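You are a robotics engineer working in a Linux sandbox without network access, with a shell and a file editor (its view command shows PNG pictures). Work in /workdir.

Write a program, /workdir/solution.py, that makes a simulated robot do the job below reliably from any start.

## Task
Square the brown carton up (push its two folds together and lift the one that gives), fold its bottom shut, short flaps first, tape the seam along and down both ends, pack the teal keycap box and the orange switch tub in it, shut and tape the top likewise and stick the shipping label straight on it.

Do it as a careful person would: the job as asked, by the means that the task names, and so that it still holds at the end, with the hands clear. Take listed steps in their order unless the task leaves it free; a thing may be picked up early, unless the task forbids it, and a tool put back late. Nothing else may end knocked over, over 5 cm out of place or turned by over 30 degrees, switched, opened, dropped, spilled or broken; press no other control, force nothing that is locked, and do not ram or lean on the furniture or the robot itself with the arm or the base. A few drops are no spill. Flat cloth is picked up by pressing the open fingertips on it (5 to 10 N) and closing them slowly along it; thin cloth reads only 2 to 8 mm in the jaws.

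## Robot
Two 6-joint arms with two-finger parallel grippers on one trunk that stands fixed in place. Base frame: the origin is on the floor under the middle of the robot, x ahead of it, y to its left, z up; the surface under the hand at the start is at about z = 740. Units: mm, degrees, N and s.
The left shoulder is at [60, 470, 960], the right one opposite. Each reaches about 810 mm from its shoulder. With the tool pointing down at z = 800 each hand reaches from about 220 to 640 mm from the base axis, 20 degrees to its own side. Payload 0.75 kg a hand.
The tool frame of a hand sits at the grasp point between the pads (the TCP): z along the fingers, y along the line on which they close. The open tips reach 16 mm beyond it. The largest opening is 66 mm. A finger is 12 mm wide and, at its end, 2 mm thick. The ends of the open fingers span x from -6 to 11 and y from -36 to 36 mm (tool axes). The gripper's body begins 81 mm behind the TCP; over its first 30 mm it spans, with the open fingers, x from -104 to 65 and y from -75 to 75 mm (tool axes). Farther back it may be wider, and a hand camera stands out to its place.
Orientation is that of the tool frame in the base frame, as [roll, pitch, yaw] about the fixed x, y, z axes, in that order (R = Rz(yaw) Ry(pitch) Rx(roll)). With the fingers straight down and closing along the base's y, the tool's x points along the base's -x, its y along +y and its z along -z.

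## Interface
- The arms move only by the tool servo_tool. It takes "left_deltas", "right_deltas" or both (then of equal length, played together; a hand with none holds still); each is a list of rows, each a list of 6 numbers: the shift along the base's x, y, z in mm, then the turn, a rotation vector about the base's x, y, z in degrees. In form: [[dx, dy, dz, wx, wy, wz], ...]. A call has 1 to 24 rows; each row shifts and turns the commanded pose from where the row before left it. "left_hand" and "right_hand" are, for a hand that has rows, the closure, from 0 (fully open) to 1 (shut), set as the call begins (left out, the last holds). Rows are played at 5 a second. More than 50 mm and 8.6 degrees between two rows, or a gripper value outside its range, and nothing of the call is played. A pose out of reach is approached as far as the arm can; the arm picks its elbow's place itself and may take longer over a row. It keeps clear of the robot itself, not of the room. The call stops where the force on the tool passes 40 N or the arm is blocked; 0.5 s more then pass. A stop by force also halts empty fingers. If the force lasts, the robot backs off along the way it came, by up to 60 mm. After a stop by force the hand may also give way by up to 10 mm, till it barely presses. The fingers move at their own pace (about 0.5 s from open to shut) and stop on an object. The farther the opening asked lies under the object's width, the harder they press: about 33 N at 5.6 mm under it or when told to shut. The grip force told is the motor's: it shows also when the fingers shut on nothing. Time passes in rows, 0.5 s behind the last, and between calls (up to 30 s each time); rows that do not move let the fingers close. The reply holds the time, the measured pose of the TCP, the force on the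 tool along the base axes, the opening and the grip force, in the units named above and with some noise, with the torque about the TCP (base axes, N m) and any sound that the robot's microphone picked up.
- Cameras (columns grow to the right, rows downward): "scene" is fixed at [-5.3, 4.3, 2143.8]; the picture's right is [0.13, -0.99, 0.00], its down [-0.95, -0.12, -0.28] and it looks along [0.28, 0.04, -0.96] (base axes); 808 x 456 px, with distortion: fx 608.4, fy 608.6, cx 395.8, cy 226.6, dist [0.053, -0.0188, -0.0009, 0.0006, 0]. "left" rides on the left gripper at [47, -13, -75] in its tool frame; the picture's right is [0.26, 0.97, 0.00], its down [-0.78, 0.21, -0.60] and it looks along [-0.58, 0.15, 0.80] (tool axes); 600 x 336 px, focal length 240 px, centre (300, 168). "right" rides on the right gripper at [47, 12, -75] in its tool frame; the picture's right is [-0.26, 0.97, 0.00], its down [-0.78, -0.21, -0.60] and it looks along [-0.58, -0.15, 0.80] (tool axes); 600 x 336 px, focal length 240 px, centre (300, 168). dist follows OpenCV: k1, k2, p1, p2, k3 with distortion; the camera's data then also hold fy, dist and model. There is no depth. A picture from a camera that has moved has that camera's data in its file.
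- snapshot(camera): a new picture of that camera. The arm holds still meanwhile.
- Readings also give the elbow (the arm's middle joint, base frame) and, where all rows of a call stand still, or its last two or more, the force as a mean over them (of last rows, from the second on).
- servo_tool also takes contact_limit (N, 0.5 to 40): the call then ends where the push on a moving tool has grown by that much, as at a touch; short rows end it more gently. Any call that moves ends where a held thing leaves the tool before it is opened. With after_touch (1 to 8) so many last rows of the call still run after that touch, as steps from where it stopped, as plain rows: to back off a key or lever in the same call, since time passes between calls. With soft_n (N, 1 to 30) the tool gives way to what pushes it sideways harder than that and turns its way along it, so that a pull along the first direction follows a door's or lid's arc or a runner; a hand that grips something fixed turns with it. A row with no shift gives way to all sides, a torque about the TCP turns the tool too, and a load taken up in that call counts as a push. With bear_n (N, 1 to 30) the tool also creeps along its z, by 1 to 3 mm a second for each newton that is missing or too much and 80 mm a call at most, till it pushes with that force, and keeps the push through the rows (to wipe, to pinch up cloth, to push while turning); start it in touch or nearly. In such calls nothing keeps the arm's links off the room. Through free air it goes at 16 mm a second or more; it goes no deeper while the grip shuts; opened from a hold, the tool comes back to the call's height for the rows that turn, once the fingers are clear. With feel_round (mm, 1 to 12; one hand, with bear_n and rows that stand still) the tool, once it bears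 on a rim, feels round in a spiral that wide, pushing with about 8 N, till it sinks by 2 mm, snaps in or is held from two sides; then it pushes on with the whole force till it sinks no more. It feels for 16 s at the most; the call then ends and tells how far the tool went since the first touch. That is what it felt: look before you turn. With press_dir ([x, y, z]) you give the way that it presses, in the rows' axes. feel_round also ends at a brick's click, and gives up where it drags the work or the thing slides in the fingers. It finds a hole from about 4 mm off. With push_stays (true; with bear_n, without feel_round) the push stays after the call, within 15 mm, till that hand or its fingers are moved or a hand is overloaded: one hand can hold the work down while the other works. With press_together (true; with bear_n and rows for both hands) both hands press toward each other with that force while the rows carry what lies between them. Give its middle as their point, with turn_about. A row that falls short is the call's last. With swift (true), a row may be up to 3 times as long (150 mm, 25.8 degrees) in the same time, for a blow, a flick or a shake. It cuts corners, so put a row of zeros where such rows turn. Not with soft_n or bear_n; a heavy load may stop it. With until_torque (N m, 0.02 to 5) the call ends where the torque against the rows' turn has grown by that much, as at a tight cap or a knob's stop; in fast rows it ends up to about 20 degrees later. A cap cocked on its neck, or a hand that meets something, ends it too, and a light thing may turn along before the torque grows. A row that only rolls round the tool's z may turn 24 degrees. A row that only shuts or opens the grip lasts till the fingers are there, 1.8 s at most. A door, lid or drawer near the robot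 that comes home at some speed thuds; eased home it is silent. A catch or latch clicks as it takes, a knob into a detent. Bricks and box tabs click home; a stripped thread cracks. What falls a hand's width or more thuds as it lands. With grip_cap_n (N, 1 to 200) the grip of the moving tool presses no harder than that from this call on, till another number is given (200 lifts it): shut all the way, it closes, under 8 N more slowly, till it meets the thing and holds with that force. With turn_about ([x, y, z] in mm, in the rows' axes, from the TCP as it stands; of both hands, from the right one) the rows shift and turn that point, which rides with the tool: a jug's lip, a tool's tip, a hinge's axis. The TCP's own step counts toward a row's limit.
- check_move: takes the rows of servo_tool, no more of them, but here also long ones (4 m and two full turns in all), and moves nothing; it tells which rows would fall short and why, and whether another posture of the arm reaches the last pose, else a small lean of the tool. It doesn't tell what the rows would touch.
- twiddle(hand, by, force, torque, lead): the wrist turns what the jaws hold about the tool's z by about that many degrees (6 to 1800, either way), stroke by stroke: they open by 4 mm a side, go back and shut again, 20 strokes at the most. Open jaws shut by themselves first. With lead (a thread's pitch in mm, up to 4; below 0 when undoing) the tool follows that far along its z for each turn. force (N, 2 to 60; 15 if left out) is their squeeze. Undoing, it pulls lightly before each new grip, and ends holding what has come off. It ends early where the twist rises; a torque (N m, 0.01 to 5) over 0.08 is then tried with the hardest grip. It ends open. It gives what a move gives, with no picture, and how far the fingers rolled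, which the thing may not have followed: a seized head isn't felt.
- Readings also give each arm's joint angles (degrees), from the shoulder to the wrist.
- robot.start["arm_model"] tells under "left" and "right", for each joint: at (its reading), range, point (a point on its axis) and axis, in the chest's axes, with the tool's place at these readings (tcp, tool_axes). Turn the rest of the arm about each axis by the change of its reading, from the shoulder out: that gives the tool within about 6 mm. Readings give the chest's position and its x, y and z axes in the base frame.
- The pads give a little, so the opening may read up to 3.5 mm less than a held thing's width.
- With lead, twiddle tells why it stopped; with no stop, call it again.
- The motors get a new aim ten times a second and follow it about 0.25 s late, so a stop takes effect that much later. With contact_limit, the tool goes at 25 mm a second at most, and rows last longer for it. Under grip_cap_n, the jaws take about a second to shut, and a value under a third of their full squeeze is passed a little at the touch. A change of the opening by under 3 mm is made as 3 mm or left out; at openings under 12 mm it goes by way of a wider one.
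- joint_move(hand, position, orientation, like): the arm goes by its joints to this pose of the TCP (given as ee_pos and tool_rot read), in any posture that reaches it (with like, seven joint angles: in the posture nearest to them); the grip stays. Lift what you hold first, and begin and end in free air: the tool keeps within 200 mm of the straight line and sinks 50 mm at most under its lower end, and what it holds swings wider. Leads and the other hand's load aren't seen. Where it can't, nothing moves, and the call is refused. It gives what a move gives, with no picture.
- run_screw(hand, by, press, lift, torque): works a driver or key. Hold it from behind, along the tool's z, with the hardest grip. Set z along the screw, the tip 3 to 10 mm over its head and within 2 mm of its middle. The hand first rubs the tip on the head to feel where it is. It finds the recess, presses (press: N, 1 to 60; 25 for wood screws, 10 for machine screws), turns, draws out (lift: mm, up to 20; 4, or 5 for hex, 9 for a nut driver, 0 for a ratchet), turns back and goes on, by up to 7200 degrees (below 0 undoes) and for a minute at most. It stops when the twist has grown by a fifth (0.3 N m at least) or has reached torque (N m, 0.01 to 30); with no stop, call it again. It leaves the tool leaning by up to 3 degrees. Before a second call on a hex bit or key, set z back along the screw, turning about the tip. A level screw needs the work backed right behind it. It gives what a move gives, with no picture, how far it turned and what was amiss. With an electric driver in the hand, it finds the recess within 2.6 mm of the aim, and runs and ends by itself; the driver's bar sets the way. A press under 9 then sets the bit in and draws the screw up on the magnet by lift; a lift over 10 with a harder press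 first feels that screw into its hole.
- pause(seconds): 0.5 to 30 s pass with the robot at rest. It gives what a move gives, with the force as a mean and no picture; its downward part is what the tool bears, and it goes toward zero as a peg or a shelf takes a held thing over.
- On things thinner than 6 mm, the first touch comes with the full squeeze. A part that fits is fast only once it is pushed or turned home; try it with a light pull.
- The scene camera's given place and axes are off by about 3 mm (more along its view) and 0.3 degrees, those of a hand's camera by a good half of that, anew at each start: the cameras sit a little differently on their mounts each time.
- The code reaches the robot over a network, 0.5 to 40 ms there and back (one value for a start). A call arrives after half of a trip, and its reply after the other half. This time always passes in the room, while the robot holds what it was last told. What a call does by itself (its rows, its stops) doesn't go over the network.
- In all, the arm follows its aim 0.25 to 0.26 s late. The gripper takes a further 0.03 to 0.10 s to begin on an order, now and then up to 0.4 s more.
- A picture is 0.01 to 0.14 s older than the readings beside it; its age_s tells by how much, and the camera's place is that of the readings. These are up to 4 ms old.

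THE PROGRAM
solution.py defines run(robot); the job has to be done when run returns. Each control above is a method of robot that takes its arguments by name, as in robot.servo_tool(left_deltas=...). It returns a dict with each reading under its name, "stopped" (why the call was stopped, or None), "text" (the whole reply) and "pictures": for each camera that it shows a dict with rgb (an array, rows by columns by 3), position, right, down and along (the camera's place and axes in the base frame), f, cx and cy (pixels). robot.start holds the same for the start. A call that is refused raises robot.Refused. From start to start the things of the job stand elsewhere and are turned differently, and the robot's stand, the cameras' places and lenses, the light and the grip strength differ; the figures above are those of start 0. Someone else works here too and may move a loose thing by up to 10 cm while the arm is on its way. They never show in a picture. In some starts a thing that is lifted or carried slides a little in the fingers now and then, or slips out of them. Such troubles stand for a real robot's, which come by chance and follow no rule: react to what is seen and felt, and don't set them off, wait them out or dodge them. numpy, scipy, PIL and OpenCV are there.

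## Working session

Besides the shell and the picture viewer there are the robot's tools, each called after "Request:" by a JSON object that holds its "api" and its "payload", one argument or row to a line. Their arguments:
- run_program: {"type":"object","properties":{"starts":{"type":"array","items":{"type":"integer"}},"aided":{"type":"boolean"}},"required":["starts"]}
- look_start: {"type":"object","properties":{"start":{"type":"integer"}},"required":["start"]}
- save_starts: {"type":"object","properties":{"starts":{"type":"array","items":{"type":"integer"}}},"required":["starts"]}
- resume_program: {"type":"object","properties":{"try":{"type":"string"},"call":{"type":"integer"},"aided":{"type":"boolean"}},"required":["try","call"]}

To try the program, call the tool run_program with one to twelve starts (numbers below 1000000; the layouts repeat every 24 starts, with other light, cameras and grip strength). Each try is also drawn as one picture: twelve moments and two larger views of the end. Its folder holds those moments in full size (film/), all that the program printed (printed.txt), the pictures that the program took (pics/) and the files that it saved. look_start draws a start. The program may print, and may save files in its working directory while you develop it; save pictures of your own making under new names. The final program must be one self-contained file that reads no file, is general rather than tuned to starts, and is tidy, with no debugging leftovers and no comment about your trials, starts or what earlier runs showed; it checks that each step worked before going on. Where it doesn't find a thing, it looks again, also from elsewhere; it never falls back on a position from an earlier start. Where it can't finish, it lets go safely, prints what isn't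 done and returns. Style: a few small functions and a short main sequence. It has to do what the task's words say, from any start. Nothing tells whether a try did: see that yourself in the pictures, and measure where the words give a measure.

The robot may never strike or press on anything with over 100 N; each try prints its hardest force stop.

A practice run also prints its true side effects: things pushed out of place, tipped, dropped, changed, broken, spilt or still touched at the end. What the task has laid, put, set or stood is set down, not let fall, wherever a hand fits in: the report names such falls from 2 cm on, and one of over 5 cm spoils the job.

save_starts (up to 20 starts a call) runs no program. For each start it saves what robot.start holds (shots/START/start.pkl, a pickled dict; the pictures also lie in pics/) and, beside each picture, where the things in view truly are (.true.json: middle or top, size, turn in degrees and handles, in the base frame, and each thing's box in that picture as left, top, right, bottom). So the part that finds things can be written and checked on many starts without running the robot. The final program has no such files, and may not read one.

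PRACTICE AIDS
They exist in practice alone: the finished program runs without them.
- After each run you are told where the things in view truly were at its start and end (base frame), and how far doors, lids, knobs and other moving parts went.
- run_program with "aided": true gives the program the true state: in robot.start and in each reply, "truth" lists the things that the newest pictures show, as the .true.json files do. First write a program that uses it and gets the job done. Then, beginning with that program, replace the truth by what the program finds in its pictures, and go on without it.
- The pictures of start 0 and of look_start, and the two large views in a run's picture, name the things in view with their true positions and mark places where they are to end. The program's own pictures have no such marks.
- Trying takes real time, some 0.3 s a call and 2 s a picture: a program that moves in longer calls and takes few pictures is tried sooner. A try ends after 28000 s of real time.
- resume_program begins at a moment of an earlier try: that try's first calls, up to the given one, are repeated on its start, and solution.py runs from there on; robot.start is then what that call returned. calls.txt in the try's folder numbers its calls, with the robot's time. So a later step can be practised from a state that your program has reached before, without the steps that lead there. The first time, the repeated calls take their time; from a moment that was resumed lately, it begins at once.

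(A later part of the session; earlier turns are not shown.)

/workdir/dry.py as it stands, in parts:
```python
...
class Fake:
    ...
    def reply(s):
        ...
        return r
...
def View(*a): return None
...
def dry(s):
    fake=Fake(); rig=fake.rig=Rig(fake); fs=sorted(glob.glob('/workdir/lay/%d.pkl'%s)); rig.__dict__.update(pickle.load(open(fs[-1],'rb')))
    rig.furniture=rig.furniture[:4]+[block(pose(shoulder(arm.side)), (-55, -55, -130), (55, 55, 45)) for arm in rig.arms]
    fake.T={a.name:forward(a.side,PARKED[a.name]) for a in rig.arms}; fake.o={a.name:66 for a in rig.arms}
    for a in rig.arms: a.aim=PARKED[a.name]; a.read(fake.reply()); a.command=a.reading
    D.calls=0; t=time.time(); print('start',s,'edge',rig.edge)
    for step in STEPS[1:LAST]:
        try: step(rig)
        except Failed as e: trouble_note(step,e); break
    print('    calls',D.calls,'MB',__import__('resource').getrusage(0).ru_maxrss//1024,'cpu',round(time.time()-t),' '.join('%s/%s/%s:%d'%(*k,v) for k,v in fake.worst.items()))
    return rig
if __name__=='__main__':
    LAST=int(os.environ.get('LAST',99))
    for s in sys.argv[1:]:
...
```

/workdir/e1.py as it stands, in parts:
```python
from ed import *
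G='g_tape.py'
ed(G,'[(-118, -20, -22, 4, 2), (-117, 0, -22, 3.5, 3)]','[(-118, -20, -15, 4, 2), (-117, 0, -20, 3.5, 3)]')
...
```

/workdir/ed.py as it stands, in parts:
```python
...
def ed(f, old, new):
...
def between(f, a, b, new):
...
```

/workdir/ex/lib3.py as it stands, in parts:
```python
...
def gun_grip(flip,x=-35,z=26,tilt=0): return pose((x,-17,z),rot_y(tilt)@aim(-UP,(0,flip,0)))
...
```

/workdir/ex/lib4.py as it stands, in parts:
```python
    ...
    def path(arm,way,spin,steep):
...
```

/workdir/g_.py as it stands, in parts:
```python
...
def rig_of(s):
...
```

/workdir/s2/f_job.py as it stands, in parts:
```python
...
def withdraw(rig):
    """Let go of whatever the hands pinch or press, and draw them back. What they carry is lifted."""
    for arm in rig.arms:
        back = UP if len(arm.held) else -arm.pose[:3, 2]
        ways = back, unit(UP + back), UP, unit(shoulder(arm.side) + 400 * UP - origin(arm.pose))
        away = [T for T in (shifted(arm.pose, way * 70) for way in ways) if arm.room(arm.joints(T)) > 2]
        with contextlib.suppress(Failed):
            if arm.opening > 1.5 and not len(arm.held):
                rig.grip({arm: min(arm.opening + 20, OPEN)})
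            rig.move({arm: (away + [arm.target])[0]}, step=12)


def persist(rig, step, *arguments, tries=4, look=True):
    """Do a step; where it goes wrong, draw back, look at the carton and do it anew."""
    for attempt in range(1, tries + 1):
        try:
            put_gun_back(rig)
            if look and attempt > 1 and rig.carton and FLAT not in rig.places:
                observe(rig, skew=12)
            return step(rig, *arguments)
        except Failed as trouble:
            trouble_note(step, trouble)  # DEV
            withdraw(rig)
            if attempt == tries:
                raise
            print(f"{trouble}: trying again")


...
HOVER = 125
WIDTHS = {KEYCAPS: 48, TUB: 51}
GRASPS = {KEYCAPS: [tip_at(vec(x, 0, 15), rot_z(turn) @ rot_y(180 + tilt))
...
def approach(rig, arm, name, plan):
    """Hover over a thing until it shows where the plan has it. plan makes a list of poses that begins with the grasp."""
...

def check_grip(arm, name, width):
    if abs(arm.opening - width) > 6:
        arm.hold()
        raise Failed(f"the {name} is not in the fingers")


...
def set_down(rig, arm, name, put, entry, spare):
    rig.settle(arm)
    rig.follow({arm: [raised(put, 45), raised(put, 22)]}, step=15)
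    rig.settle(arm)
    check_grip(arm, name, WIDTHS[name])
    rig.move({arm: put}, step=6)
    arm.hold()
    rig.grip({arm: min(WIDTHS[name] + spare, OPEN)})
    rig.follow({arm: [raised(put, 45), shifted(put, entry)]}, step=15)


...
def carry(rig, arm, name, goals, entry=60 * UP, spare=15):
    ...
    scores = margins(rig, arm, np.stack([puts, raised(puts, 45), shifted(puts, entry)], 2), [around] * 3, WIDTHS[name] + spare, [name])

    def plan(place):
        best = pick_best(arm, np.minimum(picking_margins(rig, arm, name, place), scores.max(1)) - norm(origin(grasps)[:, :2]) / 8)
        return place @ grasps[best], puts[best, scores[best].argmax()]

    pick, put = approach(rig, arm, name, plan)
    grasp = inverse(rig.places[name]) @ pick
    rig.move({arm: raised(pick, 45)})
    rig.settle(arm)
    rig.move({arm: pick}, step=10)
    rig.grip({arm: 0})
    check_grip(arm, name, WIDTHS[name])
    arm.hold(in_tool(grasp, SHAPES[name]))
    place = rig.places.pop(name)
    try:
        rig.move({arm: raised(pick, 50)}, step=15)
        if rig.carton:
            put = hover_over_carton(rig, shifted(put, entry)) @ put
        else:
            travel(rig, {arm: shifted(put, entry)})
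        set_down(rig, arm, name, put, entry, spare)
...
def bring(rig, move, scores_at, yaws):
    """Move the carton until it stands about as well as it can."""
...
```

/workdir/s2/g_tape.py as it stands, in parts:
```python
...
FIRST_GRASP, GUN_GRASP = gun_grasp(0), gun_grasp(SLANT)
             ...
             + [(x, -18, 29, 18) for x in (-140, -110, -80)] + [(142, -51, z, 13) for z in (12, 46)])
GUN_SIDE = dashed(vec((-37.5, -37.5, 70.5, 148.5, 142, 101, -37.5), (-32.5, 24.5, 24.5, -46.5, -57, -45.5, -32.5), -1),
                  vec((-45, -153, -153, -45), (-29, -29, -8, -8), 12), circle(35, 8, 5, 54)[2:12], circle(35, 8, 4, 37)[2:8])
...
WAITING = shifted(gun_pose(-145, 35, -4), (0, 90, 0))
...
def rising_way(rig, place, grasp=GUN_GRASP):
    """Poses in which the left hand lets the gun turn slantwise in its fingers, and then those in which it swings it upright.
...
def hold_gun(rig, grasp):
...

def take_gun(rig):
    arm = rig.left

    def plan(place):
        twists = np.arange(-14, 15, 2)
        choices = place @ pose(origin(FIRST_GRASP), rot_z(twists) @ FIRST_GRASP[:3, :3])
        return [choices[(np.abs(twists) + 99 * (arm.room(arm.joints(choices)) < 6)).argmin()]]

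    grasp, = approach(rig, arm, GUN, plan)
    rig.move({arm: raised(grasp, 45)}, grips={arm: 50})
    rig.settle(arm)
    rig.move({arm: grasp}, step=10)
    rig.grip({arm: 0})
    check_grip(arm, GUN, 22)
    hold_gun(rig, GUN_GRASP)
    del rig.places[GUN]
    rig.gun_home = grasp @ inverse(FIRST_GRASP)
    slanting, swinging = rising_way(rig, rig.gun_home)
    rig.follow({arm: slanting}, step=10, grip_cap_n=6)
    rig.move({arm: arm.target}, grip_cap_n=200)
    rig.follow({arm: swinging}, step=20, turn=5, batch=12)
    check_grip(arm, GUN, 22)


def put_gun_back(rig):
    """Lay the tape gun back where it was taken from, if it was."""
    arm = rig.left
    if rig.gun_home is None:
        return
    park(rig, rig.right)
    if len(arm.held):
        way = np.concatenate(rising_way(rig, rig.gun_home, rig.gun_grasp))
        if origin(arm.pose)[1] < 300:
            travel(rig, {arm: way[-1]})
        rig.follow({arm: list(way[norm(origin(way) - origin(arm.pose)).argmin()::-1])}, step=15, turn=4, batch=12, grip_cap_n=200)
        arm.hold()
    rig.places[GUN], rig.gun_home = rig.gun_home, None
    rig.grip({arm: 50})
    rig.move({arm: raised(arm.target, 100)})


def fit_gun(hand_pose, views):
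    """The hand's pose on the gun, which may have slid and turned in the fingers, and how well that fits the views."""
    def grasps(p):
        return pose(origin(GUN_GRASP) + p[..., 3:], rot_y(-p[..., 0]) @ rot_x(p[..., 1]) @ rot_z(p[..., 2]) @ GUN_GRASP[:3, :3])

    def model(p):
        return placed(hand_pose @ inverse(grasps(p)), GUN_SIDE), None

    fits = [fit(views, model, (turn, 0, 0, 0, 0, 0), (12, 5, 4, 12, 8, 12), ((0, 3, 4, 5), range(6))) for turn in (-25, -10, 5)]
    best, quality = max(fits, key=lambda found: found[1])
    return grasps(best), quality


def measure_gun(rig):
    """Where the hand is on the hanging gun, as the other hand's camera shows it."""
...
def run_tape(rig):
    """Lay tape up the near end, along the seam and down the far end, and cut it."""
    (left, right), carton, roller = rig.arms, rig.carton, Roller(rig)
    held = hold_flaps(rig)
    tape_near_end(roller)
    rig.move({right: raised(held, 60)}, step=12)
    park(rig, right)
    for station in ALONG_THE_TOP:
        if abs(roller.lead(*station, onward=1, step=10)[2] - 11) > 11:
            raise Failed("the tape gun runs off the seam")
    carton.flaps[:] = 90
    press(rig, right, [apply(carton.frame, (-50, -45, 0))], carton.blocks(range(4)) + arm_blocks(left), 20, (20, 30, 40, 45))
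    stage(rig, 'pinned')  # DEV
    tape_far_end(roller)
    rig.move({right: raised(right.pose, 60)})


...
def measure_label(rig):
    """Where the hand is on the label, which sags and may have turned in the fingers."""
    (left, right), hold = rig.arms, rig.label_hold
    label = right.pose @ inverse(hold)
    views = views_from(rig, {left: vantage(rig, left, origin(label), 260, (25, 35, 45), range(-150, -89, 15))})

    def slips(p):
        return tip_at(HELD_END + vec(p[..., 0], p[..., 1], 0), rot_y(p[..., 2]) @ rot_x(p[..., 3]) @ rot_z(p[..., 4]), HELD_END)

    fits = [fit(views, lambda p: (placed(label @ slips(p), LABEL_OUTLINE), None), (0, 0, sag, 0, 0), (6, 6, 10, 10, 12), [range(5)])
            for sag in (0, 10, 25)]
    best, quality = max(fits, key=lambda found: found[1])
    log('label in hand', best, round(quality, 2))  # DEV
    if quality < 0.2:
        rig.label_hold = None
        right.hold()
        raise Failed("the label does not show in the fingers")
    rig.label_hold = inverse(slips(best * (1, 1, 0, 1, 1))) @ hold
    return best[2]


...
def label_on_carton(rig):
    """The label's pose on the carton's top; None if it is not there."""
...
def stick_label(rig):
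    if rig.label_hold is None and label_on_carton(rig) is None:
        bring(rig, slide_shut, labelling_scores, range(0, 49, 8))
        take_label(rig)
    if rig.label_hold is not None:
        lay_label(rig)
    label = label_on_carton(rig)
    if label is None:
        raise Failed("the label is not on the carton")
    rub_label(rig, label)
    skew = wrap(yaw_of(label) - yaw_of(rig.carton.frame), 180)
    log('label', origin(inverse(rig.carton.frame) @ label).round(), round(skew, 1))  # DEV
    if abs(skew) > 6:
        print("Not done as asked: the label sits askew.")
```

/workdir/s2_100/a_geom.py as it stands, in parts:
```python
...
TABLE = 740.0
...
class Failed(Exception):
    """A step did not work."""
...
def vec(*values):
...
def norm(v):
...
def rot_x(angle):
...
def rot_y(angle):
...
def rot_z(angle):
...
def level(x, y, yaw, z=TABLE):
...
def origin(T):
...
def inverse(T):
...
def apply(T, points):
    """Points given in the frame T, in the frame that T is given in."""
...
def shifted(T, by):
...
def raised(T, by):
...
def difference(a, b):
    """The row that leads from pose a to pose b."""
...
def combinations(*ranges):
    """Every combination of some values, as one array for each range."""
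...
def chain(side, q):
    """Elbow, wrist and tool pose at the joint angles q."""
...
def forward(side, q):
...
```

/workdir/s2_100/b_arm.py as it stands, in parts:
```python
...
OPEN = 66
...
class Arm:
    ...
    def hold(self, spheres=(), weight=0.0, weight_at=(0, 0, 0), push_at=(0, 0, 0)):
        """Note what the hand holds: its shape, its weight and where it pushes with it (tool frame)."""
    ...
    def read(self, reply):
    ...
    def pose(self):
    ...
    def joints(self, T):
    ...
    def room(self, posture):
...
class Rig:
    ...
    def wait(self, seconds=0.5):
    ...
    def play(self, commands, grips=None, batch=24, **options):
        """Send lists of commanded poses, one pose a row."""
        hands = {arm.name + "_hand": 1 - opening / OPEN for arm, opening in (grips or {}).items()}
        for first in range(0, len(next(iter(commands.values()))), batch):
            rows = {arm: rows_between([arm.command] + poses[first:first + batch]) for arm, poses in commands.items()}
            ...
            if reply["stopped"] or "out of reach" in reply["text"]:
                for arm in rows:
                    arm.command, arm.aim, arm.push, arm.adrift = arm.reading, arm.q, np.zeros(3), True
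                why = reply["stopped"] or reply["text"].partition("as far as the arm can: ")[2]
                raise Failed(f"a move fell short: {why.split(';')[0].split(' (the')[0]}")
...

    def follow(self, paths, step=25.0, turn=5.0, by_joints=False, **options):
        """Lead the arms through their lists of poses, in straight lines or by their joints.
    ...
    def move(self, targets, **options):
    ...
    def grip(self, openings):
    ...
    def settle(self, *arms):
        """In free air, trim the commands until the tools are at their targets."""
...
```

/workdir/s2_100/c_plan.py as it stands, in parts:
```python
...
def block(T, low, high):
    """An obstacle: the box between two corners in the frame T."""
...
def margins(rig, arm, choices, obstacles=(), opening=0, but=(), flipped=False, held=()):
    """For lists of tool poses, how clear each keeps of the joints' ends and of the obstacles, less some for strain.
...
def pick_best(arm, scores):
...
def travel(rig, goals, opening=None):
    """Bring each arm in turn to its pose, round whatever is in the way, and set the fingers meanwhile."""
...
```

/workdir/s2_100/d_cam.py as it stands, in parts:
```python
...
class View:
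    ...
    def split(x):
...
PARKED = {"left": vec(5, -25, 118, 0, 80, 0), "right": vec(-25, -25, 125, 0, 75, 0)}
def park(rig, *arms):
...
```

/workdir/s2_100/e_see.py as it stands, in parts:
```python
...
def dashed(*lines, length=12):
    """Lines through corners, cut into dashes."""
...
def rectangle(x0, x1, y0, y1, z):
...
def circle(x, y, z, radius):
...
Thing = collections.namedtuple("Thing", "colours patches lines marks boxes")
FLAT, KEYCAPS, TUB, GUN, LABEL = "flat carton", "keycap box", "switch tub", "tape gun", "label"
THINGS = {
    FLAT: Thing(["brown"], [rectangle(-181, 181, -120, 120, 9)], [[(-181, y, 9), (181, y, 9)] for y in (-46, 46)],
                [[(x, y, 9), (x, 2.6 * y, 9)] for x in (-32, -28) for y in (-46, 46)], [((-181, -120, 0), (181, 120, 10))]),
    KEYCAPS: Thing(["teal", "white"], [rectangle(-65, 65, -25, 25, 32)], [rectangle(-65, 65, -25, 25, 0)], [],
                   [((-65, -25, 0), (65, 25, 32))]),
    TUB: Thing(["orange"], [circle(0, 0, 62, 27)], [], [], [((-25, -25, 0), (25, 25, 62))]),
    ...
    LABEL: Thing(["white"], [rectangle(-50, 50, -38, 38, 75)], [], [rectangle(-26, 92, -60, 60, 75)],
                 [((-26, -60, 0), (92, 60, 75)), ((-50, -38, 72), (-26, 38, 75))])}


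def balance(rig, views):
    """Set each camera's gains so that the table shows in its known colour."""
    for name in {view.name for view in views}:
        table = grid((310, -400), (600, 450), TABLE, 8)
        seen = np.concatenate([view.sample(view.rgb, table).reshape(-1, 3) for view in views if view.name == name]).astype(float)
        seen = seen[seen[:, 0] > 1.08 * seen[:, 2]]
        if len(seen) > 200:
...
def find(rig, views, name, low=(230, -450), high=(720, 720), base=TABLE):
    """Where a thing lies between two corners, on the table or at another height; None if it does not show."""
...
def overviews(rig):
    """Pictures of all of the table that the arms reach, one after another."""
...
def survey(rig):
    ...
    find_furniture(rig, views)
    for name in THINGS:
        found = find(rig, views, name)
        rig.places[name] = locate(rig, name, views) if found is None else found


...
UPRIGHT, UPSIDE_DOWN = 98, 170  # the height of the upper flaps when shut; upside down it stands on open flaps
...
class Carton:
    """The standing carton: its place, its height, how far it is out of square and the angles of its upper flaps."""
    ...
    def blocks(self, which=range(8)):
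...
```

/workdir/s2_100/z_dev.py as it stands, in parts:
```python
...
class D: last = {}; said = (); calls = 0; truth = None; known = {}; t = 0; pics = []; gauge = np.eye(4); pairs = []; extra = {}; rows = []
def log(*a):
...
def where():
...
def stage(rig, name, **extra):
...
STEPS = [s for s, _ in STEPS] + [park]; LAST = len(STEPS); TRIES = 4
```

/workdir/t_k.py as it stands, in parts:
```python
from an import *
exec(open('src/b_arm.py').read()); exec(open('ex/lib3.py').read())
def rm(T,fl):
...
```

```bash
cd /workdir; sed -n 126,175p s2/z_dev.py | cut -c1-220; grep -n "def find_note" -A14 s2/z_dev.py | cut -c1-200; grep -n "^def park" -A16 s2/d_cam.py s2/c_plan.py s2/e_see.py | cut -c1-200; ls ex | tail -5
```

```text
    if robot.start['t'] > 0:
        f = min(sorted(glob.glob('/workdir/runs/*_start%d/state_*.pkl' % START))[::-1], key=lambda f: round(abs(float(f[:-4].split('_')[-1]) - robot.start['t']), 1))
        log('resumed', f, robot.start['t']); restore(rig, pickle.load(open(f, 'rb')))
    try:
        if 'experiment' in globals(): experiment(rig)
        else:
            for D.step in range(D.step + 1, LAST):
                persist(rig, STEPS[D.step], tries=TRIES); stage(rig, STEPS[D.step].__name__)
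    except Failed as e: trouble_note(run, e); View(rig); View(rig, rig.left); View(rig, rig.right)
    except Exception: log('CRASH', traceback.format_exc())
    finally:
        for p in D.pics:
            v = p.pop('view'); p['pose'] = v.pose if v else p['pose']
        pickle.dump(dict(pics=D.pics), open('dump.pkl', 'wb'))
STEPS = [s for s, _ in STEPS] + [park]; LAST = len(STEPS); TRIES = 4
45:def find_note(rig, name, match, guess, found, quality):
46-    s = 'find %s m%.2f q%.2f %s %d' % (name, match, quality, np.int32(origin(found)[:2]), yaw_of(found))
47-    try:
48-        T = true_place(D.known, name); E = inverse(D.gauge @ T) @ found
49-        s += ' err %s %.1f' % (origin(E)[:2], 0 if name == TUB else wrap(yaw_of(E), 180 if name == KEYCAPS else 360))
50-        if len(D.pairs) < 5:
51-            D.pairs.append((origin(T), origin(found)))
52-            if len(D.pairs) == 5:
53-                a, b = np.array(D.pairs).transpose(1, 0, 2)
54-                p = least_squares(lambda p: (apply(level(*p, 0), a) - b).ravel(), [0, 0, 0], loss='soft_l1', f_scale=2); D.gauge = level(*p.x, 0); s += ' gauge %s res %s' % (p.x, norm(p.fun.reshape
55-    except KeyError: pass
56-    log(s)
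57-def true_state(K, guess, gauge):
58-    """x, y, yaw, skew, flaps of the standing carton; None if it does not stand"""
59-    c = {}
s2/d_cam.py:161:def park(rig, *arms):
s2/d_cam.py-162-    travel(rig, {arm: forward(arm.side, PARKED[arm.name]) for arm in arms or rig.arms}, OPEN)
s2/d_cam.py-163-
s2/d_cam.py-164-
s2/d_cam.py-165-def calibrate(rig):
s2/d_cam.py-166-    """Find out how far the joints read wrong, from pictures of the table. Returns the pictures."""
s2/d_cam.py-167-    park(rig)
s2/d_cam.py-168-    views = [View(rig)]
s2/d_cam.py-169-    for arm in rig.arms:
s2/d_cam.py-170-        for q in CALIBRATION_POSTURES[arm.name]:
s2/d_cam.py-171-            rig.move({arm: forward(arm.side, vec(*q))}, by_joints=True, step=40, turn=7)
s2/d_cam.py-172-            rig.wait()
s2/d_cam.py-173-            views.append(View(rig, arm))
s2/d_cam.py-174-        park(rig, arm)
s2/d_cam.py-175-    found, agreeing = adjust(views)
s2/d_cam.py-176-    if agreeing < 0.4:
s2/d_cam.py-177-        raise Failed("the arms could not be calibrated")
t1.py
t2.py
t3.py
t4.py
t9.py
```

```bash
cd /workdir; sed -n 1,100p s2/e_see.py
```

```text
# ---------------------------------------------------------------- fitting shapes to the edges in pictures

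DIRECTIONS = 12


def edges(view):
    """For each direction in the picture, how clearly an edge runs that way at each pixel (0 to 127)."""
    lab = cv2.cvtColor(cv2.GaussianBlur(view.rgb.astype(np.float32) / 255, (0, 0), 0.8), cv2.COLOR_RGB2Lab)
    dx, dy = cv2.Sobel(lab, -1, 1, 0), cv2.Sobel(lab, -1, 0, 1)
    found = []
    for angle in np.arange(DIRECTIONS) * 180 / DIRECTIONS:
        line = np.zeros((9, 9), np.float32)
        for along in np.arange(-4, 4.1, 0.5):
            line[round(4 + along * sin(angle)), round(4 + along * cos(angle))] += 1 / 17
        across = cv2.filter2D(cv2.addWeighted(dy, cos(angle), dx, -sin(angle), 0), -1, line)
        found.append(np.sqrt(cv2.transform(across * across, np.ones((1, 3)))))
    grain, free = float(np.median([layer[::3, ::3] for layer in found])), cv2.erode(view.free, np.ones((3, 3), np.uint8))
    clear = (np.maximum(layer - found[i - DIRECTIONS // 2], 0) for i, layer in enumerate(found))
    return np.array([np.int8(127 * layer / (layer + 2 * grain + 3) * free + 0.5) for layer in clear])


def widened(view, pixels):
    """The view's edges, spread over some pixels, less what is usual in their neighbourhood."""
    if 0 not in view.cache:
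        view.cache[0] = edges(view)
    if pixels not in view.cache:
        disc = cv2.getStructuringElement(cv2.MORPH_ELLIPSE, (pixels // 2 * 2 + 1,) * 2)
        wide = (cv2.GaussianBlur(cv2.dilate(np.float32(layer), disc), (0, 0), pixels / 2) for layer in view.cache[0])
        view.cache[pixels] = np.array([np.int8(np.rint(layer - cv2.blur(layer, (20 + 4 * pixels,) * 2)) * view.free) for layer in wide])
    return view.cache[pixels]


def behind(points, eye, panels, sizes):
    """Which points the panels hide from an eye; a panel spans y and z of its frame."""
    hidden = np.zeros(points.shape[:-1], bool)
    for frames, (width, height) in zip(inverse(panels).swapaxes(0, 1), sizes):
        p, e = apply(frames, points), apply(frames, eye)[:, None]
        met = p + (e - p) * (p[..., :1] / (p[..., :1] - e[..., :1] + 1e-9))
        hidden |= ((p[..., 0] * e[..., 0] < 0) & (np.abs(p[..., 0]) > 2) & (np.abs(met[..., 1]) < width / 2)
                   & (np.abs(met[..., 2] - height / 2) < abs(height) / 2))
    return hidden


def support(views, dashes, panels, sizes, slack):
    """For each of several sets of dashes: how much edge lies under them, and how many of them are in sight."""
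    total, seen, middles = np.zeros(len(dashes)), np.zeros(len(dashes)), dashes.mean(2)
    for view in views:
        reach = norm(middles[0].mean(0) - origin(view.pose))
        maps = widened(view, max(1, round(slack * view.focal[0] / reach)))
        a, b = np.moveaxis(view.project(dashes), 2, 0)
        x, y = np.moveaxis(np.rint((a + b) / 2).astype(int), -1, 0)
        weight = np.minimum(norm(b - a) / 8, 1) * (x >= 0) * (y >= 0) * (x < maps.shape[2]) * (y < maps.shape[1])
        if len(sizes):
            few = slice(None if len(dashes) < 100 else 1)
            weight = weight * ~behind(middles[few], origin(view.pose), panels[few], sizes)
        x, y = x.clip(0, maps.shape[2] - 1), y.clip(0, maps.shape[1] - 1)
        way = np.rint(bearing(*np.moveaxis(b - a, -1, 0)) * DIRECTIONS / 180).astype(int) % DIRECTIONS
        total += (maps[way, y, x] * weight).sum(1) / 127
        seen += (view.free[y, x] * weight).sum(1)
    return total, seen


def fit(views, model, guess, spans, groups=((0, 1, 2),), sizes=(), doubt=lambda tries: 0):
    """The parameters near a guess under which a model's dashes lie on edges, and how well they then do (0 to 1)."""
    best, chance = np.array(guess, float), np.random.default_rng(0)
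    for share, slack in ((1, 6), (.4, 4), (.2, 2), (.08, 1), (.04, 1)):
        for group in map(list, groups):
            tries = np.tile(best, (4 if share == 1 and len(group) > 1 else 1, 60 if len(group) == 1 else 300, 1))
            tries[:, 1:, group] += np.take(spans, group) * share * chance.uniform(-1, 1, tries[:, 1:, group].shape)
            total, seen = np.concatenate([support(views, *model(some), sizes, slack) for some in tries], 1)
            tries = np.concatenate(tries)
            winner = (total - doubt(tries)).argmax()
            best = tries[winner]
    return best, total[winner] / (seen[winner] + 10)


def dashed(*lines, length=12):
    """Lines through corners, cut into dashes."""
    runs = [np.linspace(a, b, max(2, round(norm(np.subtract(b, a)) / length) + 1)) for line in lines for a, b in zip(line, line[1:])]
    return np.concatenate([np.stack([run[:-1], run[1:]], 1) for run in runs])


def placed(frames, dashes):
    return apply(frames, dashes.reshape(-1, 3)).reshape(len(frames), -1, 2, 3)


def rectangle(x0, x1, y0, y1, z):
    return vec((x0, x1, x1, x0, x0), (y0, y0, y1, y1, y0), z)


def circle(x, y, z, radius):
    angles = np.linspace(0, 360, max(13, radius // 2))
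    return vec(x + radius * cos(angles), y + radius * sin(angles), z)


# ---------------------------------------------------------------- finding the things on the table

WOOD = vec(.70, .61, .47)
```

```bash
cd /workdir; cat > /tmp/e.py <<'E'
import sys; sys.path.insert(0,'/workdir')
from ed import *
ed('e_see.py','''                 [((-26, -60, 0), (92, 60, 75)), ((-50, -38, 72), (-26, 38, 75))])}
''','''                 [((-26, -60, 0), (92, 60, 75)), ((-50, -38, 72), (-26, 38, 75))])}

# The gun's other side shows when it hangs in the hand, or when it has fallen over.
GUN_UNDERSIDE = [vec((-37.5, -37.5, 70.5, 148.5, 142, 101, -37.5), (-32.5, 24.5, 24.5, -46.5, -57, -45.5, -32.5), -1),
                 vec((-45, -153, -153, -45), (-29, -29, -8, -8), 12), circle(35, 8, 5, 54)[2:12], circle(35, 8, 4, 37)[2:8]]
OVERTURNED, TURNED_OVER = "overturned tape gun", pose((-96, 18.5, 56), rot_y(180))
THINGS[OVERTURNED] = Thing(["blue"], [rectangle(-57, 57, -10.5, 10.5, 44)], [], [apply(TURNED_OVER, line) for line in GUN_UNDERSIDE],
                           [apply(TURNED_OVER, np.array(box)) for box in THINGS[GUN].boxes])
''')
ed('e_see.py','    for name in THINGS:\n','    for name in (FLAT, KEYCAPS, TUB, GUN, LABEL):\n')
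between('g_tape.py','GUN_SIDE = ','RISEN =','')
ed('g_tape.py','GUN_SIDE), None','dashed(*GUN_UNDERSIDE)), None')
between('g_tape.py','''    hold_gun(rig, GUN_GRASP)
    del rig''','def fit_gun','''    hold_gun(rig, GUN_GRASP)
    place = rig.places.pop(GUN)
    if not at_home(rig, place, 40):
        rig.gun_home = place
    return grasp @ inverse(FIRST_GRASP)


def raise_gun(rig, place):
    arm = rig.left
    slanting, swinging = rising_way(rig, place)
    rig.follow({arm: slanting}, step=10, grip_cap_n=6)
    rig.move({arm: arm.target}, grip_cap_n=200)
    rig.follow({arm: swinging}, step=20, turn=5, batch=12)
    check_grip(arm, GUN, 22)


def lower_gun(rig):
    arm, way = rig.left, np.concatenate(rising_way(rig, gun_grip(rig.left, rig.gun_home) @ inverse(FIRST_GRASP), rig.gun_grasp))
    if origin(arm.pose)[1] < 300:
        travel(rig, {arm: way[-1]})
    rig.follow({arm: list(way[norm(origin(way) - origin(arm.pose)).argmin()::-1])}, step=15, turn=4, batch=12, grip_cap_n=200)
    let_go(rig, arm, 50)


def at_home(rig, place, tolerance):
    return rig.gun_home is not None and norm(difference(rig.gun_home, place) * (1, 1, 1, 2, 2, 2)) < tolerance


def seek_gun(rig):
    """Find the gun, and tell which way up it lies."""
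    views, rig.places = [], {name: place for name, place in rig.places.items() if name not in HANDLE_ENDS}
    for name, more in itertools.chain(((GUN, more) for more in overviews(rig)), [(OVERTURNED, [])]):
        views += more
        found = find(rig, views, name, (200, -150))
        if found is not None:
            rig.places[name] = found
            return name
    raise Failed("the tape gun is not to be seen")


def fetch_gun(rig, name):
    """Lift the stray gun by the end of its handle until it dangles, and lay it down nose first.

    Where the wrist cannot turn it home at once, it is laid across the table first."""
    arm = rig.left
    spin, lean, tilt = combinations((0, 180), (0, -18, 18, -32, 32), (0, -25, 25))
    goals = [rig.gun_home, *level(rig.edge / 2 + 320, origin(rig.gun_home)[1] - 150, vec(-80, 80))]

    def holds(place, name, lean=0, ahead=0, up=0):
        return place @ pose(HANDLE_ENDS[name] + (ahead, 0, up), rot_x(lean) @ rot_y(180 + tilt) @ rot_z(spin))

    lays = np.concatenate([np.stack([holds(goal, GUN, 0, *at) for at in LOWERING], 1) for goal in goals])
    laying = margins(rig, arm, lays, (), 50, [name]) - 25 * (np.arange(len(lays)) >= len(spin))
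    laying = np.where(spin[:, None] == np.tile(spin, len(goals)), laying, -999)

    def plan(place):
        picks = np.stack([holds(place, name, lean, 0, up) for up in (0, HOVER)] + [holds(place, name, 0, 0, LOWERING[0][1])], 1)
        picking = margins(rig, arm, picks, [rig.carton.blocks()] * 2, 50, [name]) - np.abs(lean) / 4
        best = pick_best(arm, np.minimum(picking, 8) + np.minimum(laying.max(1), 8))
        return picks[best, 0], picks[best, 2], lays[laying[best].argmax()]

    pick, dangling, lay = approach(rig, arm, name, plan)
    grip_handle(rig, pick)
    arm.hold([(0, 0, z, 60) for z in (120, 220)], 4.0, (0, 0, 150))
    del rig.places[name]
    rig.move({arm: dangling}, step=12, batch=12, grip_cap_n=10)
    rig.move({arm: lay[0]}, by_joints=True, step=15, turn=4)
    rig.follow({arm: list(lay[1:])}, step=10, batch=12)
    let_go(rig, arm, 50)


def put_gun_back(rig):
    """Lay the tape gun back where it was. If it has slipped out of the fingers, fetch it."""
    park(rig, rig.right)
    if len(rig.left.held):
        lower_gun(rig)
    for _ in range(5):
        name = seek_gun(rig)
        if name == GUN and at_home(rig, rig.places[GUN], 35):
            return
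        fetch_gun(rig, name)
    raise Failed("the tape gun does not go back to its place")


''')
between('g_tape.py','def take_gun','''    hold_gun(rig, GUN_GRASP)
    place =''','''def gun_grip(arm, place):
    """The hand on the lying gun, twisted as little as the wrist allows."""
    twists = np.arange(-14, 15, 2)
    choices = place @ pose(origin(FIRST_GRASP), rot_z(twists) @ FIRST_GRASP[:3, :3])
    return choices[(np.abs(twists) + 99 * (arm.room(arm.joints(choices)) < 6)).argmin()]


def take_gun(rig):
    """Grip the lying gun. Returns how it then lies."""
    arm = rig.left
    grasp, = approach(rig, arm, GUN, lambda place: [gun_grip(arm, place)])
    take_hold(rig, arm, GUN, grasp, 50)
''')
ed('g_tape.py','    grip_handle(rig, pick)\n','    take_hold(rig, arm, GUN, pick, 50)\n')
ed('g_tape.py','''high up

''','''high up
HANDLE_ENDS = {GUN: vec(-128, -18, 29), OVERTURNED: vec(32, 0, 29)}
LOWERING = [(220, 280), (220, 247), (145, 244), (75, 222), (0, 176), (0, 0)]  # ahead of and above the handle's place

''')
ed('g_tape.py','''    take_gun(rig)
    measure_gun(rig)
    stage(rig, 'measured')  # DEV
    run_tape(rig)
    put_gun_back(rig)
''','''    place = take_gun(rig)
    try:
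        raise_gun(rig, place)
        measure_gun(rig)
        run_tape(rig)
    except Failed:
        withdraw(rig)
        raise
    finally:
        persist(rig, put_gun_back, look=False)
''')
ed('g_tape.py',"    stage(rig, 'pinned')  # DEV\n","")
ed('f_job.py','            put_gun_back(rig)\n','')
ed('f_job.py','WIDTHS = {KEYCAPS: 48, TUB: 51}','WIDTHS = {KEYCAPS: 48, TUB: 51, GUN: 22}')
ed('f_job.py','''def check_grip(arm, name, width):
    if abs(arm.opening - width) > 6:
        arm.hold()
        raise Failed(f"the {name} is not in the fingers")
''','''def check_grip(arm, name):
    if abs(arm.opening - WIDTHS[name]) > 6:
        arm.hold()
        raise Failed(f"the {name} is not in the fingers")


def take_hold(rig, arm, name, pick, opening=OPEN):
    rig.move({arm: raised(pick, 45)}, grips={arm: opening}, grip_cap_n=200)
    rig.settle(arm)
    rig.move({arm: pick}, step=10)
    rig.grip({arm: 0})
    check_grip(arm, name)


def let_go(rig, arm, opening, up=100):
    arm.hold()
    rig.grip({arm: opening})
    rig.move({arm: raised(arm.target, up)}, step=15, grip_cap_n=200)
''')
ed('f_job.py','''    check_grip(arm, name, WIDTHS[name])
    rig.move({arm: put}, step=6)
    arm.hold()
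    rig.grip({arm: min(WIDTHS[name] + spare, OPEN)})
    rig.follow({arm: [raised(put, 45), shifted(put, entry)]}, step=15)
''','''    check_grip(arm, name)
    rig.move({arm: put}, step=6)
    let_go(rig, arm, min(WIDTHS[name] + spare, OPEN), 45)
    rig.move({arm: shifted(put, entry)}, step=15)
''')
ed('f_job.py','''    rig.move({arm: raised(pick, 45)})
    rig.settle(arm)
    rig.move({arm: pick}, step=10)
    rig.grip({arm: 0})
    check_grip(arm, name, WIDTHS[name])
    arm.hold(in_tool''','''    take_hold(rig, arm, name, pick)
    arm.hold(in_tool''')
ed('g_tape.py','    check_grip(arm, GUN, 22)\n','    check_grip(arm, GUN)\n')
ed('b_arm.py','''                why = reply["stopped"] or''','''                    if f"({arm.name} hand): the held thing left" in (reply["stopped"] or ""):
                        arm.hold()
                why = reply["stopped"] or''')
ed('g_tape.py','''    if rig.label_hold is None and label_on_carton(rig) is None:''','''    if not len(rig.right.held) and label_on_carton(rig) is None:''')
ed('g_tape.py','''    if rig.label_hold is not None:''','''    if len(rig.right.held):''')
ed('g_tape.py','''        rig.label_hold = None
        right.hold()''','''        right.hold()''')
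ed('g_tape.py','''    rig.label_hold = None
    right.hold()''','''    right.hold()''')
E
python3 /tmp/e.py; grep -n "def true_place" -A12 s2/z_dev.py | cut -c1-200; grep -n "def combinations" -A5 s2/a_geom.py; grep -n "def level" -A4 s2/a_geom.py
cat > ex/drop.py <<'E'
def gun_truth(rig, tag):
    View(rig); View(rig, rig.left)
    k = [v for n, v in D.known.items() if 'gun' in n]
    log('GUN', tag, [(v.get('centre'), v.get('yaw'), v.get('tilt')) for v in k])
def experiment(rig):
    persist(rig, survey); D.step = 0; stage(rig, 'survey')
    rig.carton = Carton(level(380, 35, 44), UPSIDE_DOWN, 0, [90] * 4)
    for k in range(4):
        park(rig, rig.right)
        place = take_gun(rig); raise_gun(rig, place)
        way = np.concatenate(rising_way(rig, place))
        if k == 1: travel(rig, {rig.left: way[-2]})
        if k == 2: rig.follow({rig.left: [way[-2], raised(way[-3], 60)]})
        if k == 3: travel(rig, {rig.left: shifted(rig.carton.frame @ WAITING @ GUN_GRASP, (60, 150, 0))})
        log('drop at', origin(rig.left.pose).round())
        rig.left.hold(); rig.grip({rig.left: 50}); rig.wait(2)
        withdraw(rig); park(rig, rig.left); gun_truth(rig, 'fell')
        stage(rig, 'fell')
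        persist(rig, put_gun_back, look=False, tries=2); gun_truth(rig, 'back')
E
./mk.sh ex/drop.py; python3 dry.py 12 2>&1 | tail -12 | cut -c1-200
```

```text
41:def true_place(T, name):
42-    if name == FLAT: t = T['brown carton inside']; return level(*t['top'][:2], t['yaw']) @ pose((75, 40, 0))
43-    t = T[{KEYCAPS: 'teal keycap box', TUB: 'orange switch tub', GUN: 'blue tape gun', LABEL: 'shipping label'}[name]]
44-    return level(*t['centre'][:2], t['yaw'] + 90 * (name == LABEL))
45-def find_note(rig, name, match, guess, found, quality):
46-    s = 'find %s m%.2f q%.2f %s %d' % (name, match, quality, np.int32(origin(found)[:2]), yaw_of(found))
47-    try:
48-        T = true_place(D.known, name); E = inverse(D.gauge @ T) @ found
49-        s += ' err %s %.1f' % (origin(E)[:2], 0 if name == TUB else wrap(yaw_of(E), 180 if name == KEYCAPS else 360))
50-        if len(D.pairs) < 5:
51-            D.pairs.append((origin(T), origin(found)))
52-            if len(D.pairs) == 5:
53-                a, b = np.array(D.pairs).transpose(1, 0, 2)
133:def combinations(*ranges):
134-    """Every combination of some values, as one array for each range."""
135-    return [values.ravel() for values in np.meshgrid(*ranges, indexing="ij")]
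136-
137-
138-# ---------------------------------------------------------------- the arms' kinematics
87:def level(x, y, yaw, z=TABLE):
88-    return pose(vec(x, y, z), rot_z(yaw))
89-
90-
91-def origin(T):
    persist(rig, put_gun_back, look=False)
    ~~~~~~~^^^^^^^^^^^^^^^^^^^^^^^^^^^^^^^
  File "solution.py", line 1076, in persist
    return step(rig, *arguments)
  File "solution.py", line 1934, in put_gun_back
    name = seek_gun(rig)
  File "solution.py", line 1890, in seek_gun
    found = find(rig, views, name, (200, -150))
  File "/workdir/dry.py", line 52, in find
    def find(rig,views,name,*a,**k): return rig.places[name]
                                            ~~~~~~~~~~^^^^^^
KeyError: 'tape gun'
```

```bash
cd /workdir; sed -i "s/^def find(rig,views,name,\*a,\*\*k): return rig.places\[name\]/def find(rig,views,name,*a,**k): return rig.places.get(name, rig.gun_home)/" dry.py
python3 - <<'E'
s=open('/workdir/ex/drop.py').read()
s=s.replace("""    persist(rig, survey); D.step = 0; stage(rig, 'survey')
    rig.carton = Carton(level(380, 35, 44), UPSIDE_DOWN, 0, [90] * 4)
""","""    for D.step in range(D.step + 1, 5):
        persist(rig, STEPS[D.step], tries=TRIES); stage(rig, STEPS[D.step].__name__)
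    bring(rig, slide_shut, taping_scores, range(32, 57, 4))
""")
open('/workdir/ex/drop.py','w').write(s)
E
sed -i "s/LABEL: 'shipping label'}\[name\]\]/LABEL: 'shipping label'}[name]]/" s2/z_dev.py
cat > t_fetch.py <<'E'
exec(open('g_.py').read().split("if __name__=='__main__':\n  for")[0])
for s in (10,13,17):
  for name,x,y,yaw in ((GUN,368,-60,-179),(GUN,581,-350,142),(GUN,487,-350,113),(GUN,400,-200,-60),(OVERTURNED,400,-200,0),(OVERTURNED,400,-300,100),(OVERTURNED,500,-100,190),(OVERTURNED,350,-60,170)):
    rig=rig_of(s); fake=rig.robot; wall=origin(rig.furniture[2][0])[1]-rig.furniture[2][1][1]-10
    fake.T={a.name:forward(a.side,PARKED[a.name]) for a in rig.arms}; fake.o={a.name:66 for a in rig.arms}
    for a in rig.arms: a.aim=PARKED[a.name]; a.read(fake.reply()); a.command=a.reading
    D.calls=0; rig.carton=Carton(level(380,35,44),UPSIDE_DOWN,0,[90]*4); rig.gun_home=rig.places.pop(GUN); rig.places[name]=level(x,wall+y,yaw)
    try: fetch_gun(rig,name); r=(origin(rig.left.pose)-apply(rig.gun_home,HANDLE_ENDS[GUN])).round()[:2]
    except Failed as e: r=e
    print(s,name[:4],x,y,yaw,'->',r,' '.join('%s/%s/%s:%d'%(*k,v) for k,v in fake.worst.items()))
E
python3 t_fetch.py 2>&1 | cut -c1-200
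```

```text
    plan fetch_gun:1918 l -23
10 tape 368 -60 -179 -> [-0.  0.] fetch_gun/l/furn2:-37 take_hold/l/furn2:-27
    plan fetch_gun:1918 l -991
10 tape 581 -350 142 -> the left hand cannot get to where it is needed 
10 tape 487 -350 113 -> [-0.  0.] fetch_gun/l/label:-52
10 tape 400 -200 -60 -> [-0.  0.] 
10 over 400 -200 0 -> [-0.  0.] 
10 over 400 -300 100 -> [-0.  0.] 
    plan fetch_gun:1918 l 1
10 over 500 -100 190 -> [  97. -257.] 
    plan fetch_gun:1918 l -3
10 over 350 -60 170 -> [-0.  0.] fetch_gun/l/furn2:-31 take_hold/l/furn2:-7 fetch_gun/l/furn1:-8
    plan fetch_gun:1918 l -23
13 tape 368 -60 -179 -> [-0. -0.] fetch_gun/l/furn2:-34 take_hold/l/furn2:-27
    plan fetch_gun:1918 l -991
13 tape 581 -350 142 -> the left hand cannot get to where it is needed 
13 tape 487 -350 113 -> [-0. -0.] 
13 tape 400 -200 -60 -> [-0. -0.] 
13 over 400 -200 0 -> [-0. -0.] 
13 over 400 -300 100 -> [-0. -0.] 
    plan fetch_gun:1918 l 1
13 over 500 -100 190 -> [ 109. -237.] 
    plan fetch_gun:1918 l -3
13 over 350 -60 170 -> [-0. -0.] fetch_gun/l/furn2:-30 take_hold/l/furn2:-7 fetch_gun/l/furn1:-8
    plan fetch_gun:1918 l -36
17 tape 368 -60 -179 -> [ 2. -7.] fetch_gun/l/furn2:-27 take_hold/l/furn2:-27
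    plan fetch_gun:1918 l -1006
17 tape 581 -350 142 -> the left hand cannot get to where it is needed 
    plan fetch_gun:1918 l 1
17 tape 487 -350 113 -> [  38. -259.] 
    plan fetch_gun:1918 l 1
17 tape 400 -200 -60 -> [  38. -259.] 
    plan fetch_gun:1918 l 1
17 over 400 -200 0 -> [  38. -259.] 
    plan fetch_gun:1918 l 1
17 over 400 -300 100 -> [  38. -259.] 
    plan fetch_gun:1918 l 1
17 over 500 -100 190 -> [  38. -259.] 
    plan fetch_gun:1918 l -16
17 over 350 -60 170 -> [ 2. -7.] fetch_gun/l/furn2:-12 take_hold/l/furn2:-7 fetch_gun/l/furn1:-8
```

```bash
cd /workdir; cat > /tmp/e.py <<'E'
import sys; sys.path.insert(0,'/workdir')
from ed import *
between('g_tape.py','def fetch_gun','def put_gun_back','''def dangling_choices(place, name, spin):
    """For some ways to lean the hand: on the end of the lying gun's handle, and above it."""
    lean, tilt = combinations((0, -18, 18, -32, 32), (0, -20, 20, -40, 40))
    on = place @ pose(HANDLE_ENDS[name], rot_x(lean) @ rot_y(180 + tilt) @ rot_z(spin))
    return np.stack([on, raised(on, HOVER)], 1), np.abs(lean) / 3 + np.abs(tilt) / 10


def lowering_choices(place, spin):
    """Ways to set the dangling gun on its nose, lean it and let it slide down into a place."""
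    tilt, back = combinations((0, -20, 20), (0, 50, 100))
    return np.stack([place @ pose(HANDLE_ENDS[GUN] + vec(ahead - back * (up > 0), 0, up), rot_y(180 + tilt) @ rot_z(spin))
                     for ahead, up in LOWERING], 1)


def fetch_gun(rig, name):
    """Lift the stray gun by the end of its handle until it dangles, and lay it down again.

    Where the wrist cannot turn it home at once, it is laid across the table first."""
    arm, middle = rig.left, vec(rig.edge / 2 + 300, origin(rig.gun_home)[1] - 150, TABLE + 30 + LOWERING[0][1])

    def plan(place):
        plans = []
        for spin, goal in itertools.product((0, 180), (rig.gun_home, *level(*middle[:2], vec(-80, 80)))):
            (picks, strain), lays = dangling_choices(place, name, spin), lowering_choices(goal, spin)
            dangling = pose(middle, place[:3, :3] @ rot_y(180) @ rot_z(spin))
            picks = np.insert(picks, 2, dangling, 1)
            picking, laying = margins(rig, arm, picks, [rig.carton.blocks()] * 2, 50, [name]) - strain, margins(rig, arm, lays, (), 50, [name])
            score = min(picking.max(), 5) + min(laying.max(), 5) - 20 * (goal is not rig.gun_home)
            plans.append((score, picks[picking.argmax(), 0], dangling, lays[laying.argmax()]))
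        return plans[pick_best(arm, np.array([score for score, *_ in plans]))][1:]

    pick, dangling, lay = approach(rig, arm, name, plan)
    take_hold(rig, arm, GUN, pick, 50)
    arm.hold([(0, 0, z, 60) for z in (120, 220)], 4.0, (0, 0, 150))
    del rig.places[name]
    rig.follow({arm: [raised(pick, HOVER), dangling]}, step=12, batch=12, grip_cap_n=10)
    rig.move({arm: lay[0]}, by_joints=True, step=15, turn=4)
    rig.follow({arm: list(lay[1:])}, step=10, batch=12)
    let_go(rig, arm, 50)


''')
E
python3 /tmp/e.py;  python3 t_fetch.py 2>&1 | cut -c1-200
```

```text
    plan fetch_gun:1928 l -3
10 tape 368 -60 -179 -> [-0.  0.] fetch_gun/l/furn2:-127
10 tape 581 -350 142 -> [-0.  0.] take_hold/l/tape gun:-33 fetch_gun/l/furn3:-76
10 tape 487 -350 113 -> [-0.  0.] 
10 tape 400 -200 -60 -> [-0.  0.] 
10 over 400 -200 0 -> [-0.  0.] 
10 over 400 -300 100 -> [-0.  0.] 
10 over 500 -100 190 -> [-0.  0.] fetch_gun/l/furn2:-59
    plan fetch_gun:1928 l -3
10 over 350 -60 170 -> [-0.  0.] fetch_gun/l/furn2:-72
13 tape 368 -60 -179 -> [-0. -0.] fetch_gun/l/furn2:-121
    plan fetch_gun:1928 l -126
13 tape 581 -350 142 -> the left hand cannot get to where it is needed 
13 tape 487 -350 113 -> [-0. -0.] 
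13 tape 400 -200 -60 -> [-0. -0.] 
13 over 400 -200 0 -> [-0. -0.] 
13 over 400 -300 100 -> [-0. -0.] 
13 over 500 -100 190 -> [-0. -0.] fetch_gun/l/furn2:-11
    plan fetch_gun:1928 l -3
13 over 350 -60 170 -> [-0. -0.] fetch_gun/l/furn2:-72 fetch_gun/l/furn1:-30 fetch_gun/l/furn4:-7
17 tape 368 -60 -179 -> [-0.  0.] fetch_gun/l/furn2:-127
17 tape 581 -350 142 -> [-0.  0.] take_hold/l/tape gun:-33 fetch_gun/l/furn3:-76
17 tape 487 -350 113 -> [-0.  0.] 
17 tape 400 -200 -60 -> [-0.  0.] 
17 over 400 -200 0 -> [-0.  0.] 
17 over 400 -300 100 -> [-0.  0.] 
17 over 500 -100 190 -> [-0.  0.] 
17 over 350 -60 170 -> [-0.  0.] fetch_gun/l/furn2:-72
```

```bash
cd /workdir; cat > /tmp/e.py <<'E'
import sys; sys.path.insert(0,'/workdir')
from ed import *
ed('g_tape.py','arm.hold([(0, 0, z, 60) for z in (120, 220)], 4.0, (0, 0, 150))','arm.hold(weight=3.0)')
ed('g_tape.py','''        plans = []
''','''        plans, around = [], rig.carton.blocks() + [block(place, *box) for box in THINGS[name].boxes[1:]]
''')
ed('g_tape.py','''            picking, laying = margins(rig, arm, picks, [rig.carton.blocks()] * 2, 50, [name]) - strain, margins(rig, arm, lays, (), 50, [name])
''','''            picking, laying = margins(rig, arm, picks, [around] * 2, 50, [name]) - strain, margins(rig, arm, lays, (), 50, [name])
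''')
ed('f_job.py','''                rig.grip({arm: min(arm.opening + 20, OPEN)})
''','''                arm.hold()
                rig.grip({arm: min(arm.opening + 20, OPEN)})
''')
E
python3 /tmp/e.py;  python3 t_fetch.py 2>&1 | cut -c1-200 | grep -v '\] $'; python3 dry.py 17 2>&1 | tail -8 | cut -c1-250; ./mk.sh ex/drop.py
```

```text
    plan fetch_gun:1929 l -3
    plan fetch_gun:1929 l -3
    plan fetch_gun:1929 l -126
13 tape 581 -350 142 -> the left hand cannot get to where it is needed 
    plan fetch_gun:1929 l -3
13 over 350 -60 170 -> [-0. -0.] fetch_gun/l/furn4:-7
    site folding_scores:1760 [374.  50.] 26 margins [15] score 10 here 10
    site taping_scores:1824 [398.  35.] 44 margins [10, 17] score 9 here -1004
    site taping_scores:1824 [398.  35.] 44 margins [10, 17] score 9 here 9
    site labelling_scores:2253 [398.  35.] 44 margins [-1] score -1 here -1
    plan take_label:2261 r -1
    label in hand [0. 0. 0. 0. 0.] 1
    label [  0.  26. -77.] 0.0
    calls 452 MB 120 cpu 21 take_label/r/label:-72
```

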